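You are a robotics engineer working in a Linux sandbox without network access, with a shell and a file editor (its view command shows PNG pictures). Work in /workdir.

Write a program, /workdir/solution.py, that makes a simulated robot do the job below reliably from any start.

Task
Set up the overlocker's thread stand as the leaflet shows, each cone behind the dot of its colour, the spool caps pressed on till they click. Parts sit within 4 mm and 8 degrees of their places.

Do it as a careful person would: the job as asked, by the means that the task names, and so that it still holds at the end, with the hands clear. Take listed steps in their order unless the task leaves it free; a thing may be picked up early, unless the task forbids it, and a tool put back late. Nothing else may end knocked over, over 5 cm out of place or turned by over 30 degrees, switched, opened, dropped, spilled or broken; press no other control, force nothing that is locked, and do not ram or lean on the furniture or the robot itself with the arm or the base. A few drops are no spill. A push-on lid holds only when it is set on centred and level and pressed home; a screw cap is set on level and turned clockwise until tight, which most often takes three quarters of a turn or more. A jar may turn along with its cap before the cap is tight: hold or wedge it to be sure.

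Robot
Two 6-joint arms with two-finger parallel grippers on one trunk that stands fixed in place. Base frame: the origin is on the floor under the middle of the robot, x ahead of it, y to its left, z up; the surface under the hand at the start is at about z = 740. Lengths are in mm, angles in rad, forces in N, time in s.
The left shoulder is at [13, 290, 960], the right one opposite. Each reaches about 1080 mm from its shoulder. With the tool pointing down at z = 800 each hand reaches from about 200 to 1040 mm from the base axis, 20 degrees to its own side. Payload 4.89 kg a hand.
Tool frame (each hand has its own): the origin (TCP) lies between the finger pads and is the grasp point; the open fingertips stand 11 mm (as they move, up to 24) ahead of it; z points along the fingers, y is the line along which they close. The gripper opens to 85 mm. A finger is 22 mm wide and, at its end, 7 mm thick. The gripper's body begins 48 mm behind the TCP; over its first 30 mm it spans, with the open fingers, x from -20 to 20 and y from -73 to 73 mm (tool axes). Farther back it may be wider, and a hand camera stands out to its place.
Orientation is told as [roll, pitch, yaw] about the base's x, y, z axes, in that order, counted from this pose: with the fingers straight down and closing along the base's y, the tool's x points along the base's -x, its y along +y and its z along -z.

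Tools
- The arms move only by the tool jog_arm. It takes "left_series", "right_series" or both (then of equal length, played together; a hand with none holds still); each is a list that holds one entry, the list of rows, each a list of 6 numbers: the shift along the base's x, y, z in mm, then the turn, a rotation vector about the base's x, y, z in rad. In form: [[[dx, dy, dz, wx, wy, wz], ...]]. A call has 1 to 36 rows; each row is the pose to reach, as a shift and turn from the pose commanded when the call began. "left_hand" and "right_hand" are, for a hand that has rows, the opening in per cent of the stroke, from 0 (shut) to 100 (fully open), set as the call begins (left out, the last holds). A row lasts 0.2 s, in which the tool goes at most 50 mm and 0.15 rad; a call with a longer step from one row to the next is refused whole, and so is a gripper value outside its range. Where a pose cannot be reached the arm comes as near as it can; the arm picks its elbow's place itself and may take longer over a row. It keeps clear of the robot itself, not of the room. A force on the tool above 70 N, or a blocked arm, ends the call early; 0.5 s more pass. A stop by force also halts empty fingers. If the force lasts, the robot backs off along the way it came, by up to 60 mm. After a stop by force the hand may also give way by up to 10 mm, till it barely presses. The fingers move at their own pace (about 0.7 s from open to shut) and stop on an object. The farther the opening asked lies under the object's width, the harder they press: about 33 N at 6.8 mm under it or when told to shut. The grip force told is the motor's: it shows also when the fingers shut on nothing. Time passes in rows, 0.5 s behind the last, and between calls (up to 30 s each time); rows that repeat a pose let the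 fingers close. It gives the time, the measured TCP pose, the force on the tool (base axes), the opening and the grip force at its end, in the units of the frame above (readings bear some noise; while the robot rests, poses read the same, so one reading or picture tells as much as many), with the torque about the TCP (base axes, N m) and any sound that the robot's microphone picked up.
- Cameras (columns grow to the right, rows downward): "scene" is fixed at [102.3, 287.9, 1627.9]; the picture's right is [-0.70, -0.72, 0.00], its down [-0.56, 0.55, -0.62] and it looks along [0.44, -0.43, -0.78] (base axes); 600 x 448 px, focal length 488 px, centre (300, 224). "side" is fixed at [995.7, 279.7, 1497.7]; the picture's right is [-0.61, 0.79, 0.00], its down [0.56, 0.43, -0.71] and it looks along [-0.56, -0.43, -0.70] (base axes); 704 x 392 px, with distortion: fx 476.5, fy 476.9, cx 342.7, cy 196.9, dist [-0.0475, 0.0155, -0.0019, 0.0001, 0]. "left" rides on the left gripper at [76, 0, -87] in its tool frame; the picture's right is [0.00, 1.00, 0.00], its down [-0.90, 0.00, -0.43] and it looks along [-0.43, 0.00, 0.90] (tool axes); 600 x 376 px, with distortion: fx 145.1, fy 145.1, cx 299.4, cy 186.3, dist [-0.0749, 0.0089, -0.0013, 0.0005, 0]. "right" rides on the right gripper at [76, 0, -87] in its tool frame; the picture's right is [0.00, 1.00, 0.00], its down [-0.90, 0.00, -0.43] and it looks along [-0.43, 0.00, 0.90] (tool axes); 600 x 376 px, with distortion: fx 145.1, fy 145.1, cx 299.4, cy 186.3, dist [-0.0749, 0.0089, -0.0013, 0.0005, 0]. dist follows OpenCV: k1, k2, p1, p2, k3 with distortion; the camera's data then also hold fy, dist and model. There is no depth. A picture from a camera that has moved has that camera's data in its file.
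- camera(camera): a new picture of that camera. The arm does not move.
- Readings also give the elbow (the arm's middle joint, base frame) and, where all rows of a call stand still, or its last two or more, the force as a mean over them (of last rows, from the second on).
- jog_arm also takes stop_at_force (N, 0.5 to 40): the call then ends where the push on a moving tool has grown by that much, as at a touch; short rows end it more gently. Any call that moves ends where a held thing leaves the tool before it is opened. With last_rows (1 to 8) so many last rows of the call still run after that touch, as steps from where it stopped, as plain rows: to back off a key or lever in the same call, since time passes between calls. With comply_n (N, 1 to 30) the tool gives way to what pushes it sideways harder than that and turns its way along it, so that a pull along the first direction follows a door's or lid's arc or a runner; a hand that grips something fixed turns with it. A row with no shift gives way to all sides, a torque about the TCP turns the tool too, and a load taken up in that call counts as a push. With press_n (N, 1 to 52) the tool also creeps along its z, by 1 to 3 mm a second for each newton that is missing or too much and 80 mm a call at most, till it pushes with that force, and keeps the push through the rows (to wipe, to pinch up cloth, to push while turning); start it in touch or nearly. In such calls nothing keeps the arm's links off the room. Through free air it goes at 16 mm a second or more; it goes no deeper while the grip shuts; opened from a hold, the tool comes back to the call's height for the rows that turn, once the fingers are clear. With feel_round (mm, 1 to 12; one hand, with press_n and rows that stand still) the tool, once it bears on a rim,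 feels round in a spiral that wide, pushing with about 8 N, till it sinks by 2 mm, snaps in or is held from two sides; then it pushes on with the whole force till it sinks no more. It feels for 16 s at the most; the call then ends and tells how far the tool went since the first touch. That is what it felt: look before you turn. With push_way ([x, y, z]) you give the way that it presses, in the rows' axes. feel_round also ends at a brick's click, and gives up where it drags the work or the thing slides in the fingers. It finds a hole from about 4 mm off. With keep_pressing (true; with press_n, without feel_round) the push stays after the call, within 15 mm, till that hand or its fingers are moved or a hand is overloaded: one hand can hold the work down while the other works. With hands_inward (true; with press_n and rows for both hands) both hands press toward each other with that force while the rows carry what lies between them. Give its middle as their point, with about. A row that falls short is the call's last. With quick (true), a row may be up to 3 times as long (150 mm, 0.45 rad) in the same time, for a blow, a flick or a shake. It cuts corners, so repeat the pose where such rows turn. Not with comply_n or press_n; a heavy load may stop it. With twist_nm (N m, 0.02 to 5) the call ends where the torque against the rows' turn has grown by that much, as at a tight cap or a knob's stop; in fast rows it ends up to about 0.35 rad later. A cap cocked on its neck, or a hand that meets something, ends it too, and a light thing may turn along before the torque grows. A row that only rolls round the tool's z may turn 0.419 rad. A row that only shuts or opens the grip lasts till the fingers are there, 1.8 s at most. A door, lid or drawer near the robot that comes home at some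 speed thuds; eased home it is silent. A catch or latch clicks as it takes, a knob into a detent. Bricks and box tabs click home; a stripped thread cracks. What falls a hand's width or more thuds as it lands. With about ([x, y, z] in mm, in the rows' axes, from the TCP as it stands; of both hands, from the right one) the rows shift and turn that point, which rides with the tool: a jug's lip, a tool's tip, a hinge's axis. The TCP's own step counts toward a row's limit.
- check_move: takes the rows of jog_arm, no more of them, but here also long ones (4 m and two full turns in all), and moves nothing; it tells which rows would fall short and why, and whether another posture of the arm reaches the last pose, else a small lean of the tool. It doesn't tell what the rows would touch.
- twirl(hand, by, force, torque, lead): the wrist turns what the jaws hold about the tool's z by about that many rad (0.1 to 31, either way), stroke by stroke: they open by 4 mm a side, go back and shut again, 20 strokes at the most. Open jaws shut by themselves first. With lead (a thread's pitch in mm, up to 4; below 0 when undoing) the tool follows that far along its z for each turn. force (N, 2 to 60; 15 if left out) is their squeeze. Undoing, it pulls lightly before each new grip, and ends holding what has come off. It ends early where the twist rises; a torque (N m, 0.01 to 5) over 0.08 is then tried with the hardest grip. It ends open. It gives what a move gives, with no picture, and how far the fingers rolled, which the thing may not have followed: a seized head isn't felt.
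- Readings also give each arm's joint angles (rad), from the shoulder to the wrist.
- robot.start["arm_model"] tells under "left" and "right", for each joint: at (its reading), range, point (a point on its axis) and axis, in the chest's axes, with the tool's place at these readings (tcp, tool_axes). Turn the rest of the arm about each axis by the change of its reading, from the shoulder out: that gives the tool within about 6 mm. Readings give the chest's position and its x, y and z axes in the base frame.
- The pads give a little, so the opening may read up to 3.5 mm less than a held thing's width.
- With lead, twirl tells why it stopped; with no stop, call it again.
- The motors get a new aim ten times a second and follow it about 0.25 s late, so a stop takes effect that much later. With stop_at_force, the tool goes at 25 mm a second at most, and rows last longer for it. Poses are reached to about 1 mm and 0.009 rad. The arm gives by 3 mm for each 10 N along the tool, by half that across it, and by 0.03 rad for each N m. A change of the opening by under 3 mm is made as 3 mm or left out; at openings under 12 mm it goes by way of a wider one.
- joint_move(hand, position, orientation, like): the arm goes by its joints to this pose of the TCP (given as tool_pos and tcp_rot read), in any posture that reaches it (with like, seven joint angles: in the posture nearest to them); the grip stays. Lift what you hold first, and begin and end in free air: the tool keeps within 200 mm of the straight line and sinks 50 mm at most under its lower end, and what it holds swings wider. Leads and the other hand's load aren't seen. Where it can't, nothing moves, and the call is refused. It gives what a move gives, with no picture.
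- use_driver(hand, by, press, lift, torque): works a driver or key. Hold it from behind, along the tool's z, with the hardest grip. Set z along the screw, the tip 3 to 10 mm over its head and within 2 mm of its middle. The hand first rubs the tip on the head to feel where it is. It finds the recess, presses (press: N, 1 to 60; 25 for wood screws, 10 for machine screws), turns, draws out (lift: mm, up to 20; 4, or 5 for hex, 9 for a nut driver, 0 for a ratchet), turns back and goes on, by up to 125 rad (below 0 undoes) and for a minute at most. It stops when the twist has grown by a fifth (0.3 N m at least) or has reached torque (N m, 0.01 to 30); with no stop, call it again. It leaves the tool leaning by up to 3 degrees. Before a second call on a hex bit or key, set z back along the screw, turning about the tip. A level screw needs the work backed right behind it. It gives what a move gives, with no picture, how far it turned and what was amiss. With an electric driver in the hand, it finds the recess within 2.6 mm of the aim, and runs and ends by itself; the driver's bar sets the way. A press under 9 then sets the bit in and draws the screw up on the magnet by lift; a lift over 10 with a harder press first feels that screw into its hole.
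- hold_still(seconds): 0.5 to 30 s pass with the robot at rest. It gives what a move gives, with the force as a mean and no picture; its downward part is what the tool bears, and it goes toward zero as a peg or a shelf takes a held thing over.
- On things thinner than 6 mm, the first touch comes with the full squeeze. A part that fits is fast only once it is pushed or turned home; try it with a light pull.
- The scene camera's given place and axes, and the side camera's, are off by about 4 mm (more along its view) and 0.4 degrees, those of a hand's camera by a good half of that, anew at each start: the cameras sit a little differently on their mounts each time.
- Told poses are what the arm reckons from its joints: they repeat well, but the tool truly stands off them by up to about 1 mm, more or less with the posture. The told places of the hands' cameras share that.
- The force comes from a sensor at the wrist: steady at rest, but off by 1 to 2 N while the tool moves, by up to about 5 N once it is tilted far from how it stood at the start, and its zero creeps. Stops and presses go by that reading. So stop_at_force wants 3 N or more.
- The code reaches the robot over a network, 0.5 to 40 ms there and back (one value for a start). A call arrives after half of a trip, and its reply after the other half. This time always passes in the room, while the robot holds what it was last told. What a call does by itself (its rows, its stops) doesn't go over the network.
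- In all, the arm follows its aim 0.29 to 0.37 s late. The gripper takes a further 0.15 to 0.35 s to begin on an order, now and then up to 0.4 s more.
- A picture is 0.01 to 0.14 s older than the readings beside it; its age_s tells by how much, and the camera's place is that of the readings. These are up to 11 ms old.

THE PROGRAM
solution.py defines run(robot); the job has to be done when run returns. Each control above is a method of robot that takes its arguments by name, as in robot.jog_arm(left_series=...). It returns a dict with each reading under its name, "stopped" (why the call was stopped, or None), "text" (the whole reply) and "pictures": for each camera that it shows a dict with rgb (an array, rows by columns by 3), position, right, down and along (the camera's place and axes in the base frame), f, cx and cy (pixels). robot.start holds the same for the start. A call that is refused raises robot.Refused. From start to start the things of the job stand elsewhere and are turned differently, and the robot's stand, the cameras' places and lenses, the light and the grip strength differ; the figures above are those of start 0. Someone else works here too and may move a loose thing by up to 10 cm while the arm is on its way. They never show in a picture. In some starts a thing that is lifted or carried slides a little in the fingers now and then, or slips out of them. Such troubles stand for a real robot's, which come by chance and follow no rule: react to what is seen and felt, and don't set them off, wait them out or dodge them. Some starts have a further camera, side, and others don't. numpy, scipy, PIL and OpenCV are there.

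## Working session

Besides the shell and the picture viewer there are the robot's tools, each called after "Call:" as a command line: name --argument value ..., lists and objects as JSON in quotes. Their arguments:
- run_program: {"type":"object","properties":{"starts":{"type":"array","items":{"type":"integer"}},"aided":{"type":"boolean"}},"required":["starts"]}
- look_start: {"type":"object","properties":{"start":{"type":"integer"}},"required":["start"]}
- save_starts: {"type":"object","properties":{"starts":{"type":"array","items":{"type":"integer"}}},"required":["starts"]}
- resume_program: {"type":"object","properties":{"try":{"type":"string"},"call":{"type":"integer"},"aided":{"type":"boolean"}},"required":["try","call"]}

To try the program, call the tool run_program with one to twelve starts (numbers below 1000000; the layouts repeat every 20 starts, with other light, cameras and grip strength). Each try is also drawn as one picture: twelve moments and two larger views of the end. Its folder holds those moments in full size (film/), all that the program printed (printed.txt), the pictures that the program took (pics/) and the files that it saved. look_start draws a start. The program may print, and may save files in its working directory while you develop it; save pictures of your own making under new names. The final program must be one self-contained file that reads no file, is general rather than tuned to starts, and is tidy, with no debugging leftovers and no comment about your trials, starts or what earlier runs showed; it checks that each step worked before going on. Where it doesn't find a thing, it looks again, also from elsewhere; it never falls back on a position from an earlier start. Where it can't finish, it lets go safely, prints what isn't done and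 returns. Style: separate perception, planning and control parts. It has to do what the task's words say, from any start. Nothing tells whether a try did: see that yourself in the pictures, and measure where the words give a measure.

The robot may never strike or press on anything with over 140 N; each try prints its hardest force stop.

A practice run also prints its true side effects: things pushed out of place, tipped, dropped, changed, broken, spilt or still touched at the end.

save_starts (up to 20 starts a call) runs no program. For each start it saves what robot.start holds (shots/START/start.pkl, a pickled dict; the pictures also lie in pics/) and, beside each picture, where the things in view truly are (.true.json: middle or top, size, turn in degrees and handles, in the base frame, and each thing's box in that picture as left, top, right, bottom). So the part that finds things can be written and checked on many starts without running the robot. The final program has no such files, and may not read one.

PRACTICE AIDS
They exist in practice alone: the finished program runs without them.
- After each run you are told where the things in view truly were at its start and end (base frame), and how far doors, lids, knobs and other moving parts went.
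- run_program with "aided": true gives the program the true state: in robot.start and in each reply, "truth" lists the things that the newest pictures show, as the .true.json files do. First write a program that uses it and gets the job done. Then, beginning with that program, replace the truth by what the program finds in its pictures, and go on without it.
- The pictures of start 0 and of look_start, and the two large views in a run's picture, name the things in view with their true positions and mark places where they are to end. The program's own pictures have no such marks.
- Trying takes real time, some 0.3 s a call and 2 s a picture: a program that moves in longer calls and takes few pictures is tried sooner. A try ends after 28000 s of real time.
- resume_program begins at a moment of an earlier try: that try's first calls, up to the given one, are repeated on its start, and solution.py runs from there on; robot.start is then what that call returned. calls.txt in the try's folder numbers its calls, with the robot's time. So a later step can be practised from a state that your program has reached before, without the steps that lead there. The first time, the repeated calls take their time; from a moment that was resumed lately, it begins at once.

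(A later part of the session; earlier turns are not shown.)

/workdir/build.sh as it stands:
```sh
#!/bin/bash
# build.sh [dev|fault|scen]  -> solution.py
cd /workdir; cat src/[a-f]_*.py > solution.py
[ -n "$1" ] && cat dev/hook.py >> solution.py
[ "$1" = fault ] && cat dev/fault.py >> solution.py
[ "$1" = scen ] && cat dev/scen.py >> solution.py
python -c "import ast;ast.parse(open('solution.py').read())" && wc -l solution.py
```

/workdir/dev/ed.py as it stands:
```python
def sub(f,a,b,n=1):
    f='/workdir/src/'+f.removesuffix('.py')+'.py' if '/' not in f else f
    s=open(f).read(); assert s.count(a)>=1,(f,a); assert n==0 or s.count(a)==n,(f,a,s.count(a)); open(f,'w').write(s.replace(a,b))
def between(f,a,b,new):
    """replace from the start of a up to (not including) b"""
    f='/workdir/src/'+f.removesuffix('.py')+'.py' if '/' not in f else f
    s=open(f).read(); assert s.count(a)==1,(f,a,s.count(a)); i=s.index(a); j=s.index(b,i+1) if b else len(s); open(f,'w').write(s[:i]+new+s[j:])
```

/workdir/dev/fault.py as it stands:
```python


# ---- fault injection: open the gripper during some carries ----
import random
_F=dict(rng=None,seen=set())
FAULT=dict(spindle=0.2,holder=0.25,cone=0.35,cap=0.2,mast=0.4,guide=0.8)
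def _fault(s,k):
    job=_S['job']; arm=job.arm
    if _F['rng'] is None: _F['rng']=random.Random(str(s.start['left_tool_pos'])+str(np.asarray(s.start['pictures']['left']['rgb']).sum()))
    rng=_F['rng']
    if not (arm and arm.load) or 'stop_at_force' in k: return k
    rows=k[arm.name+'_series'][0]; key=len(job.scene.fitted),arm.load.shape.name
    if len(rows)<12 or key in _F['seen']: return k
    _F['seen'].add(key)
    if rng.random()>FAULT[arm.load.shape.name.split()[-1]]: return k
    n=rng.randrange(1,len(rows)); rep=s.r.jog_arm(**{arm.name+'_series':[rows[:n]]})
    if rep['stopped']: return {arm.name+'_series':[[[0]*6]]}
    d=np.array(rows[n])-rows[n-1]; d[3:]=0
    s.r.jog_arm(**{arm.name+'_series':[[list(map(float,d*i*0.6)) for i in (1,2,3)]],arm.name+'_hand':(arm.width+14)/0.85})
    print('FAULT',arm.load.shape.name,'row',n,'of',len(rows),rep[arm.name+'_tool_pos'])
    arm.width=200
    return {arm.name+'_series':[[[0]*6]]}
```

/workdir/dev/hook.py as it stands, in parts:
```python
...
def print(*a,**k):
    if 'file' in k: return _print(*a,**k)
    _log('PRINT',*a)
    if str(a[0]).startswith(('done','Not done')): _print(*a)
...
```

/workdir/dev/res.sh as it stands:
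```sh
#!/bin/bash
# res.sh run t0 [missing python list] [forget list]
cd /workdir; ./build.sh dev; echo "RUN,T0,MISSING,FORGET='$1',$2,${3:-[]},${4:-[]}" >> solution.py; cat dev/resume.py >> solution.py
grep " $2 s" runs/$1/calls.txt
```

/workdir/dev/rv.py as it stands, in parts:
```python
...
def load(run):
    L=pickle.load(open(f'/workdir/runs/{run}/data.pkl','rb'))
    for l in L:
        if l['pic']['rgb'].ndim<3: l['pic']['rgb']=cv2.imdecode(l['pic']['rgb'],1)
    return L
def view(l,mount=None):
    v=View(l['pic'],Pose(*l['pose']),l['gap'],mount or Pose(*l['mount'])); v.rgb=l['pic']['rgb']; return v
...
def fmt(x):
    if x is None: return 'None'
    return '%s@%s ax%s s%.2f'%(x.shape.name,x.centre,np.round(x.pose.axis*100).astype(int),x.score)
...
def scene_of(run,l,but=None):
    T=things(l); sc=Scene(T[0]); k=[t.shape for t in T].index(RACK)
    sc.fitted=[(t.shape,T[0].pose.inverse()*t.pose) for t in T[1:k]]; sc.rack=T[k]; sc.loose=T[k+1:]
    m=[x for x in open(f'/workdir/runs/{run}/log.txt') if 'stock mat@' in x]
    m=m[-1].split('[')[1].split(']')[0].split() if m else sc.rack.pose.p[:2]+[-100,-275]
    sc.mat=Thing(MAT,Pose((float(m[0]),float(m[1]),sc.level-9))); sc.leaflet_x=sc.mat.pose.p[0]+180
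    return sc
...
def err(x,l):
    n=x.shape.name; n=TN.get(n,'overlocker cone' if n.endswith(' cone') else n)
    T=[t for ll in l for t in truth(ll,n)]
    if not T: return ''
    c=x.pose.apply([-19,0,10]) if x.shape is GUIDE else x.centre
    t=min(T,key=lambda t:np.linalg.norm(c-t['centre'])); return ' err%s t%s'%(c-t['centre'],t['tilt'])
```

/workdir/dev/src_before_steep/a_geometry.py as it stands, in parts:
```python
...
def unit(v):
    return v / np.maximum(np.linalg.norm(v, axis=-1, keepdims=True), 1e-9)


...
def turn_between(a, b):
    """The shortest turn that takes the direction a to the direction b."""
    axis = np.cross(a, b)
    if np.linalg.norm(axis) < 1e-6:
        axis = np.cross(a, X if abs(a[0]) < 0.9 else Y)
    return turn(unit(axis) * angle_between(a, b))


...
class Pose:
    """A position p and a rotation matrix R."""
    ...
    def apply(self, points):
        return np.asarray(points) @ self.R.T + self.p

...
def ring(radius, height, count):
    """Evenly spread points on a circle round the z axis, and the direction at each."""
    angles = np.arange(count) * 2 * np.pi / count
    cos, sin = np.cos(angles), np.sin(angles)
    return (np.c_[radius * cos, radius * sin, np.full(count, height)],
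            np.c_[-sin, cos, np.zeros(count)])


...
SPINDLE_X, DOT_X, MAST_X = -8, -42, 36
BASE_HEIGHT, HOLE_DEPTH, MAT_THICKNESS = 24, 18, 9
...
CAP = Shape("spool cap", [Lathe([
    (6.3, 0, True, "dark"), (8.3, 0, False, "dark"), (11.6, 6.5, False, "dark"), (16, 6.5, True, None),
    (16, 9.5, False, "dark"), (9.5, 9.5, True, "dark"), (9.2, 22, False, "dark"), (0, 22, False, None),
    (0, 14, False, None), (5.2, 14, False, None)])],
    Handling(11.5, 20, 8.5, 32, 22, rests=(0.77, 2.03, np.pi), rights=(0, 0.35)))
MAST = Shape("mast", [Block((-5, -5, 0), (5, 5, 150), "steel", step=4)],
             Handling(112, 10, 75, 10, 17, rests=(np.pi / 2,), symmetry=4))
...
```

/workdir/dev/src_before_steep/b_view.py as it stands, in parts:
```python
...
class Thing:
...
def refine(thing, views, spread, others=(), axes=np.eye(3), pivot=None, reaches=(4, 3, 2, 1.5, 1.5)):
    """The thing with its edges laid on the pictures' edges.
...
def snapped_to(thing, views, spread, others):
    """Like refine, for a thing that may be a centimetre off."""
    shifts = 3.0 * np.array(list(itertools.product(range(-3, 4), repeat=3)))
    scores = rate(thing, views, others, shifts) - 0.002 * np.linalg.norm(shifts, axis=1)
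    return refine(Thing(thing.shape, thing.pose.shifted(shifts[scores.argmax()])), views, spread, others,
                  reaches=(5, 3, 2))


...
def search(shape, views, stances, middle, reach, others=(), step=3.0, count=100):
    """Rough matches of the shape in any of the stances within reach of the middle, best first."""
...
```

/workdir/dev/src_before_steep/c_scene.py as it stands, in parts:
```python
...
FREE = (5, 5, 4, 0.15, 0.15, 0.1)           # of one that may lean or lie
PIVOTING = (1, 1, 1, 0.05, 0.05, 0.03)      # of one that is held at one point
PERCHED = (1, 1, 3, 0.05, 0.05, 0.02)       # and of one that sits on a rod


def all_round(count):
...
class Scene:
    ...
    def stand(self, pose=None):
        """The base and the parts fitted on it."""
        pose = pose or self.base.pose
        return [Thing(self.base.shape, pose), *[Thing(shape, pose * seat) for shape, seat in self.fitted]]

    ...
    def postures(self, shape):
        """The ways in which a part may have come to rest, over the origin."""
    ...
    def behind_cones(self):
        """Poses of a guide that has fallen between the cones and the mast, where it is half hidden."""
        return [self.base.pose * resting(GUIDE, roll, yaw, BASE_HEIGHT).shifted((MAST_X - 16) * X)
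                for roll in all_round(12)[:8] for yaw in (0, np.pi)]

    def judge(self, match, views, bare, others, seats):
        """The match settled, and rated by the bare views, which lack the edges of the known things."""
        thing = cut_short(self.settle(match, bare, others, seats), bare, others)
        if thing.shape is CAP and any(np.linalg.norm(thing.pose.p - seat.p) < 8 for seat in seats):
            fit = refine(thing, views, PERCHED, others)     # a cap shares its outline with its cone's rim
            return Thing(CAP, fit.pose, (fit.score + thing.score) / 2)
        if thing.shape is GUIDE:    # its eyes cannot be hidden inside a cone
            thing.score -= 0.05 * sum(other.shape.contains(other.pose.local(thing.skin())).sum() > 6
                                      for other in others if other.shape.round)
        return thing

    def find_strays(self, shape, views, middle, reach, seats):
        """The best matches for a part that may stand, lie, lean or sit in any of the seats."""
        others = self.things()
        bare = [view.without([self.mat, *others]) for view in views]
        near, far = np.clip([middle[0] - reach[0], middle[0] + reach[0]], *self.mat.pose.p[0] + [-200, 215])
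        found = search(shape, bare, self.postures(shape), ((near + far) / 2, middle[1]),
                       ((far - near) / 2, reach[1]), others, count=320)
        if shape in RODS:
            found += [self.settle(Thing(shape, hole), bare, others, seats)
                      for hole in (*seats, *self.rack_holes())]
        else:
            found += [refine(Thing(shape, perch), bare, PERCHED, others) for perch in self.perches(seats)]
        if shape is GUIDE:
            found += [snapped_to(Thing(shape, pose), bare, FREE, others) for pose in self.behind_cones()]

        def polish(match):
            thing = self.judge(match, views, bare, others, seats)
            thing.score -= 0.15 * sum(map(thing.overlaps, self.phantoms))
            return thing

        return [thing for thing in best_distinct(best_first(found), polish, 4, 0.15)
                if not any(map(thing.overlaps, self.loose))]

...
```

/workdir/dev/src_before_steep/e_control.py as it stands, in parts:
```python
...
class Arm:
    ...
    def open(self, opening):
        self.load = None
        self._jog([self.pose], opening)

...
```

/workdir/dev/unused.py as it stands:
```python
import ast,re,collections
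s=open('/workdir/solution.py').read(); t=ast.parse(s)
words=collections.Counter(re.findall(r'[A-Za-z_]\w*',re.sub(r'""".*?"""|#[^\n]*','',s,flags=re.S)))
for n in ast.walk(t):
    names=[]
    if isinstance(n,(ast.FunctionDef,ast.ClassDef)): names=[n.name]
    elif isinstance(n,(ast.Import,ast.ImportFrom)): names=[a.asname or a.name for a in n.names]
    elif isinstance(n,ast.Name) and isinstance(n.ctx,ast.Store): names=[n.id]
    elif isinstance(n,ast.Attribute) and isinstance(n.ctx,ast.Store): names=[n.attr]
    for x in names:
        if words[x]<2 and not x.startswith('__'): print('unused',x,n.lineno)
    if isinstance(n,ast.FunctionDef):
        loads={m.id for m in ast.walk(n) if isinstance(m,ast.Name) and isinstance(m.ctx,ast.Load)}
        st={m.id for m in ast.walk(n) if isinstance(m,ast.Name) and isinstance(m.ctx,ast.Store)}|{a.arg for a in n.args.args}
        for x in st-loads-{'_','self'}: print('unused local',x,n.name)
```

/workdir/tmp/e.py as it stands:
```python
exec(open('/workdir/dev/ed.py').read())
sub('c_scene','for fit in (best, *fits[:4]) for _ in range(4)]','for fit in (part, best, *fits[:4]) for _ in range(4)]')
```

```bash
cd /workdir; python - <<'EOF'
exec(open('dev/ed.py').read())
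sub('c_scene','''        near, far = np.clip([middle[0] - reach[0], middle[0] + reach[0]], *self.mat.pose.p[0] + [-200, 215])
        found = search(shape, bare, self.postures(shape), ((near + far) / 2, middle[1]),
                       ((far - near) / 2, reach[1]), others, count=320)
''','''        low, high = np.clip(middle + np.outer((-1, 1), reach), *self.mat.pose.p[:2] + ROUND_MAT)
        found = search(shape, bare, self.postures(shape), (low + high) / 2, (high - low) / 2, others,
                       count=320)
''')
sub('c_scene','''PERCHED = (1, 1, 3, 0.05, 0.05, 0.02)       # and of one that sits on a rod
''','''PERCHED = (1, 1, 3, 0.05, 0.05, 0.02)       # and of one that sits on a rod
ROUND_MAT = np.array([(-200, -500), (215, 500)])    # the corners of the area that is searched
''')
sub('c_scene','''    def judge(self, match''','''    def against_caps(self):
        """Poses of a mast whose foot has caught in the mouth of its hole and which leans on a cap."""
        foot = self.base.pose.apply([MAST_X, 0, BASE_HEIGHT])
        return [Pose(foot, turn_between(Z, unit(rim - foot)) @ self.base.pose.R) for cap in self.stand()
                if cap.shape is CAP for rim in cap.pose.apply(ring(20, 14, 10)[0])]

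    def judge(self, match''')
sub('c_scene','''            found += [snapped_to(Thing(shape, pose), bare, FREE, others) for pose in self.behind_cones()]
''','''            found += [snapped_to(Thing(shape, pose), bare, FREE, others) for pose in self.behind_cones()]
        if shape is MAST:
            found += [refine(Thing(shape, pose), bare, PIVOTING, others, pivot=pose.p, reaches=(5, 3, 2))
                      for pose in self.against_caps()]
''')
EOF
grep -n "^def ring" -A8 src/a_geometry.py; grep -n "^def turn_between" -A8 src/a_geometry.py
cat > tmp/t917.py <<'EOF'
exec(open('/workdir/dev/rv.py').read())
run='059_start917'
L=load(run)
for idx,mid,reach in (([149,150,151],np.array([700,-100.]),(170,220)),([159,160,161],(680,-350),(300,370)),([169,170,171],np.array([700,-100.]),(170,220))):
    l=L[idx[-1]]; sc=scene_of(run,l); sc.loose=[t for t in sc.loose if t.shape is not MAST]
    V=[view(L[i]) for i in idx]
    t=time.process_time()
    F=sc.find_strays(MAST,V,mid,reach,[])
    print(idx,'%.1f'%(time.process_time()-t),[fmt(x)+err(x,[L[i] for i in idx]) for x in F])
EOF
python tmp/t917.py; grep -n "slipped\|Dropped\|PRINT" runs/059_start917/log.txt | head -20
```

```text
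105:def ring(radius, height, count):
106-    """Evenly spread points on a circle round the z axis, and the direction at each."""
107-    angles = np.arange(count) * 2 * np.pi / count
108-    cos, sin = np.cos(angles), np.sin(angles)
109-    return (np.c_[radius * cos, radius * sin, np.full(count, height)],
110-            np.c_[-sin, cos, np.zeros(count)])
111-
112-
113-def stacked(pieces):
41:def turn_between(a, b):
42-    """The shortest turn that takes the direction a to the direction b."""
43-    axis = np.cross(a, b)
44-    if np.linalg.norm(axis) < 1e-6:
45-        axis = np.cross(a, X if abs(a[0]) < 0.9 else Y)
46-    return turn(unit(axis) * angle_between(a, b))
47-
48-
49-def angle_between(a, b):
[149, 150, 151] 10.1 ['mast@[708.3 -81.4 848.4] ax[  0   0 100] s0.36 err[ 1.3  6.6 24.4] t48', 'mast@[ 710.1 -104.3  806.6] ax[-29 -88  39] s0.34 err[  3.1 -16.3 -17.4] t48', 'mast@[855.3 -59.1 745.4] ax[  -5 -100    0] s0.28 err[148.3  28.9 -78.6] t48', 'mast@[700.3 -97.1 848.3] ax[  0   0 100] s0.24 err[-6.7 -9.1 24.3] t48']
[159, 160, 161] 11.1 ['mast@[707.2 -87.7 824. ] ax[-33 -66  67] s0.57 err[ 0.2  0.3 -0. ] t48', 'mast@[853.5 -63.7 745.6] ax[  5 100   0] s0.28 err[146.5  24.3 -78.4] t48', 'mast@[704.8 -76.8 834.9] ax[-36 -50  78] s0.28 err[-2.2 11.2 10.9] t48', 'mast@[ 710.5 -102.4  811.8] ax[-28 -85  45] s0.27 err[  3.5 -14.4 -12.2] t48']
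[169, 170, 171] 9.4 ['mast@[706.3 -88.4 825.1] ax[-34 -67  67] s0.51 err[-0.7 -0.4  1.1] t48', 'mast@[ 700.6 -108.5  778.7] ax[50 86  0] s0.38 err[ -6.4 -20.5 -45.3] t48', 'mast@[ 687.3 -125.7  848.7] ax[  0   0 100] s0.35 err[-19.7 -37.7  24.7] t48']
302:389.1 PRINT FAULT cone holder row 1 of 21 [536.0, -250.3, 798.9]
304:392.6   ! attempt the cone holder slipped out of the fingers
305:392.6 PRINT cone holder at -96 mm along the base: the cone holder slipped out of the fingers
333:433.8 PRINT cone holder at -96 mm along the base: the cone holder is no longer there
393:518.4 PRINT FAULT red cone row 22 of 24 [686.8, -71.9, 926.0]
395:525.7   ! attempt the red cone slipped out of the fingers
396:525.7 PRINT red cone at -32 mm along the base: the red cone slipped out of the fingers
430:579.7 PRINT FAULT yellow cone row 7 of 21 [596.9, 128.0, 847.7]
432:584.0   ! attempt the yellow cone slipped out of the fingers
433:584.0 PRINT yellow cone at +96 mm along the base: the yellow cone slipped out of the fingers
492:662.1 PRINT FAULT green cone row 6 of 25 [587.4, 192.0, 824.8]
494:666.3   ! attempt the green cone slipped out of the fingers
495:666.3 PRINT green cone at +32 mm along the base: the green cone slipped out of the fingers
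637:852.7 PRINT FAULT spool cap row 19 of 21 [686.3, -72.8, 904.7]
639:859.5   ! attempt the spool cap slipped out of the fingers
640:859.5 PRINT spool cap at -32 mm along the base: the spool cap slipped out of the fingers
726:996.0 PRINT FAULT mast row 14 of 17 [731.0, -40.7, 926.7]
728:1002.5   ! attempt the mast slipped out of the fingers
729:1002.5 PRINT mast at +0 mm along the base: the mast slipped out of the fingers
762:1052.7 PRINT mast at +0 mm along the base: the jaws shut to 0 mm on the mast
```

```bash
cd /workdir; python - <<'EOF'
exec(open('dev/ed.py').read())
sub('c_scene','ring(20, 14, 10)','ring(20, 14, 16)')
EOF
python tmp/t917.py; sed -n 724,745p runs/059_start917/log.txt | cut -c1-200; cat dev/resume.py; grep " 100[0-9]\.[0-9] s" runs/059_start917/calls.txt
```

```text
[149, 150, 151] 11.3 ['mast@[705.9 -90.4 826.4] ax[-34 -67  66] s0.57 err[-1.1 -2.4  2.4] t48', 'mast@[700.6 -98.  808.2] ax[-44 -79  43] s0.40 err[ -6.4 -10.  -15.8] t48', 'mast@[708.3 -81.4 848.4] ax[  0   0 100] s0.36 err[ 1.3  6.6 24.4] t48', 'mast@[706.4 -78.  833.6] ax[-34 -52  78] s0.33 err[-0.6 10.   9.6] t48']
[159, 160, 161] 12.4 ['mast@[707.2 -87.7 824. ] ax[-33 -66  67] s0.57 err[ 0.2  0.3 -0. ] t48', 'mast@[709.2 -75.1 837. ] ax[-30 -48  83] s0.30 err[ 2.2 12.9 13. ] t48', 'mast@[853.5 -63.7 745.6] ax[  5 100   0] s0.28 err[146.5  24.3 -78.4] t48', 'mast@[ 710.5 -102.4  811.6] ax[-28 -85  45] s0.27 err[  3.5 -14.4 -12.4] t48']
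[169, 170, 171] 10.8 ['mast@[706.3 -88.4 825.1] ax[-34 -67  67] s0.51 err[-0.7 -0.4  1.1] t48', 'mast@[ 700.6 -108.5  778.7] ax[50 86  0] s0.38 err[ -6.4 -20.5 -45.3] t48', 'mast@[ 687.3 -125.7  848.7] ax[  0   0 100] s0.35 err[-19.7 -37.7  24.7] t48']
996.0    jog l 4 [744.8, 144.9, 915.8] [0.002, 0.01, -1.595] F [-0.6, -0.3, -0.4] gap 10.0 
996.0 pick [mast@[744.7 144.7 823.9] ax[  0   0 100] s0.69 (err [ -0.3  -0.3 -31.1] tilt 0), Plan lean 0.00 above True w 10 give 3.5 spot None, View] -> None cpu0.5
996.0 PRINT FAULT mast row 14 of 17 [731.0, -40.7, 926.7]
1002.5    jog l 1 [731.1, -40.8, 926.8] [0.003, 0.007, -1.569] F [-0.1, -0.4, 0.3] gap 24.0 
1002.5   ! attempt the mast slipped out of the fingers
1002.5 PRINT mast at +0 mm along the base: the mast slipped out of the fingers
1003.8    jog l 1 [731.1, -40.8, 926.8] [0.003, 0.007, -1.569] F [-0.2, 0.0, -0.1] gap 46.1 
1004.9    jog l 2 [731.0, -40.3, 937.4] [0.003, 0.007, -1.569] F [-0.4, -0.8, 0.2] gap 46.1 
1009.1    jog l 17 [826.6, 28.7, 951.2] [-0.002, 0.001, 0.002] F [-0.6, 0.2, 0.8] gap 85.2 
1009.1    pic 149
1012.2    jog l 11 [795.8, -110.8, 954.0] [0.0, -0.302, -0.004] F [-0.2, -1.2, 0.3] gap 85.2 
1012.2    pic 150
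1015.1    jog l 10 [727.3, -41.2, 951.3] [0.002, -0.001, -0.002] F [-0.7, -0.8, -0.2] gap 85.2 
1015.1    pic 151
1015.1 follow_base True base@[695.  -40.4 761.5] ax[  0   0 100] s0.82 (err [ 0.  -0.4  0.5] tilt 0)
1015.1 find_pushed  -> P[744.2 235.6 749.3] z[  0   0 100] y[  0 100   0] cpu1.5
1015.1 find_strays  -> [mast@[708.  -81.1 848.6] ax[  0   0 100] s0.30 (err [ 1.   6.9 24.6] tilt 48), mast@[851.1 -59.9 745.9] ax[14 99  0] s0.29 (err [144.1  28.1 -78.1] tilt 48), mast@[861.7 -87.4 
1029.4    jog l 10 [723.3, -81.0, 959.7] [-0.003, -0.599, 0.005] F [0.4, -1.0, 0.7] gap 60.0 
1029.4    pic 152
1035.0    jog l 23 [708.6, -96.8, 960.1] [0.002, -0.6, -1.569] F [-0.5, 1.0, 1.5] gap 60.0 
1035.0    pic 153
1037.9    jog l 10 [707.8, -156.8, 931.6] [-0.005, -0.003, -1.573] F [0.0, 0.4, 0.1] gap 60.0 


# ---- resume from a logged picture (dev) ----
def _restore(job):
    SH={s.name:s for s in [BASE,RACK,SPINDLE,HOLDER,CAP,MAST,GUIDE,*CONES.values()]}
    L=pickle.load(open(f'/workdir/runs/{RUN}/data.pkl','rb')); L=[l for l in L if l['clock']<=T0+.06]; l=L[-1]
    T=[Thing(SH[n],Pose(p,R)) for n,p,R in l['things']]; sc=Scene(T[0]); k=[t.shape for t in T].index(RACK)
    sc.fitted=[(t.shape,T[0].pose.inverse()*t.pose) for t in T[1:k]]; sc.rack=T[k]; sc.loose=T[k+1:]
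    m=[x for x in open(f'/workdir/runs/{RUN}/log.txt') if 'stock mat@' in x][-1].split('[')[1].split(']')[0].split()
    sc.mat=Thing(MAT,Pose((float(m[0]),float(m[1]),sc.level-9))); sc.leaflet_x=sc.mat.pose.p[0]+180
    job.scene=sc; job.arm=getattr(job,l['h'])
    for x in L: getattr(job,x['h']).mount=Pose(*x['mount'])
    job.steps=steps_for(sc,COLOURS)
    for s in job.steps: s.done=any(sh is s.shape and np.linalg.norm(p.p-s.seat.p)<1 for sh,p in sc.fitted)
    job.missing.update({SH[n]:np.array(p,float) for n,p in MISSING})
    for n in FORGET: job.forget([t for t in sc.loose if t.shape.name==n][-1])
Job.get_to_know_table=_restore
_Robot0=_Robot.__init__
def _init(s,r):
    _Robot0(s,r); s.start=dict(r.start)
    if 'left_tool_pos' not in s.start or 'right_tool_pos' not in s.start: s.start.update(r.hold_still(seconds=0.5))
    s.start.setdefault('chest position',[0,0,960])
    s.start.setdefault('arm_model',{n:dict(point=[[60,420*k,0]]) for n,k in (('left',1),('right',-1))})
_Robot.__init__=_init
569 1001.6 s jog_arm
570 1002.5 s jog_arm
571 1003.8 s jog_arm
572 1004.9 s jog_arm
573 1005.0 s check_move
574 1009.1 s jog_arm
575 1009.1 s camera
576 1009.3 s check_move
```

```bash
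cd /workdir; dev/res.sh 059_start917 1009.1 "[('mast',(731,-40,927))]"; cat runs/059_start917/calls.txt | head -3
```

```text
2450 solution.py
574 1009.1 s jog_arm
575 1009.1 s camera
1 1.5 s jog_arm
2 1.6 s camera
3 4.0 s jog_arm
```

Call:
resume_program --try "059_start917" --call 575 --aided true

```text
start 917: the program ran to its end; ended at 1496 s after 286 calls; force stops 0; side effects: none; picture: runs/060_start917/film.png
truly, at the start (base frame, mm): thread stand base middle [695.0, -40.0, 761.0], turned -90.0 degrees; spindle middle [745.0, 325.0, 797.0], turned -90.0 degrees; cone holder middle [610.0, -321.0, 762.0], turned -146.0 degrees; overlocker cone middle [545.0, 170.0, 782.0], turned -90.0 degrees; spindle middle [745.0, 280.0, 797.0], turned -90.0 degrees; cone holder middle [489.0, -379.0, 762.0], turned -105.0 degrees; overlocker cone middle [635.0, 250.0, 782.0], turned -90.0 degrees; spindle middle [745.0, 235.0, 797.0], turned -90.0 degrees; cone holder middle [475.0, -297.0, 759.0], turned -66.0 degrees; overlocker cone middle [645.0, 160.0, 782.0], turned -90.0 degrees; spindle middle [745.0, 190.0, 797.0], turned -90.0 degrees; cone holder middle [694.0, -410.0, 762.0], turned 40.0 degrees; overlocker cone middle [526.0, 273.0, 782.0], turned 1.0 degrees; square mast middle [745.0, 145.0, 824.0], turned -90.0 degrees; thread guide middle [582.0, -9.0, 759.0], turned -80.0 degrees; spool cap middle [700.0, -240.0, 760.0], turned -90.0 degrees
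truly, at the end (base frame, mm): thread stand base middle [695.0, -40.0, 761.0], turned -90.0 degrees; spindle middle [687.0, -137.0, 803.0], turned -89.0 degrees; cone holder middle [686.0, -73.0, 786.0], turned -117.0 degrees; overlocker cone middle [687.0, 56.0, 810.0], turned -90.0 degrees; spindle middle [686.0, -72.0, 803.0], turned -89.0 degrees; cone holder middle [687.0, 56.0, 786.0], turned -76.0 degrees; overlocker cone middle [687.0, -8.0, 810.0], turned -96.0 degrees; spindle middle [687.0, -8.0, 803.0], turned -89.0 degrees; cone holder middle [687.0, -137.0, 786.0], turned 46.0 degrees; overlocker cone middle [685.0, -73.0, 810.0], turned -92.0 degrees; spindle middle [687.0, 56.0, 803.0], turned -89.0 degrees; cone holder middle [687.0, -8.0, 786.0], turned 70.0 degrees; overlocker cone middle [687.0, -138.0, 810.0], turned 0.0 degrees; square mast middle [731.0, -40.0, 830.0], turned 180.0 degrees; thread guide middle [711.0, -40.0, 899.0], turned -90.0 degrees; spool cap middle [686.0, -139.0, 848.0], turned -120.0 degrees
done 18/18 clock 1496 cpu 149 calls 286 pics 81 taps {}
```

```bash
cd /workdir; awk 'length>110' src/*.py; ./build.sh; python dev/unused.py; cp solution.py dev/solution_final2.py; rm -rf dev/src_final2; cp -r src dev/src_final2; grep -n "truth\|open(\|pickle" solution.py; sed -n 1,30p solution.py
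```

```text
2374 solution.py
unused local eye edges
unused local eye edges
unused local eye edges
1740:    def open(self, opening):
2174:        arm.open(opening)
2303:        arm.open(min(85, arm.gap + 22) if arm.gap > 5 else 45)
"""Sets up an overlocker's thread stand with a two-armed robot.

The order is the leaflet's: spindles, cone holders, cones, spool caps, mast, thread guide.
Lengths are in mm, angles in rad, forces in N.

  Geometry    poses and the shapes of the parts and of the hand
  Perception  finds the shapes in the hand cameras' pictures and measures their poses
  Planning    chooses grips and paths
  Control     moves the arms, by sight and by touch
  Job         the steps of the leaflet, their checks and the ways out of mishaps
"""
import collections
import contextlib
import copy
import functools
import itertools
import re
from dataclasses import dataclass

import cv2
import numpy as np
from scipy.ndimage import maximum_filter1d
from scipy.spatial import cKDTree
from scipy.spatial.transform import Rotation

# ======================================================================================
# Geometry
# ======================================================================================

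X, Y, Z = np.eye(3)
```

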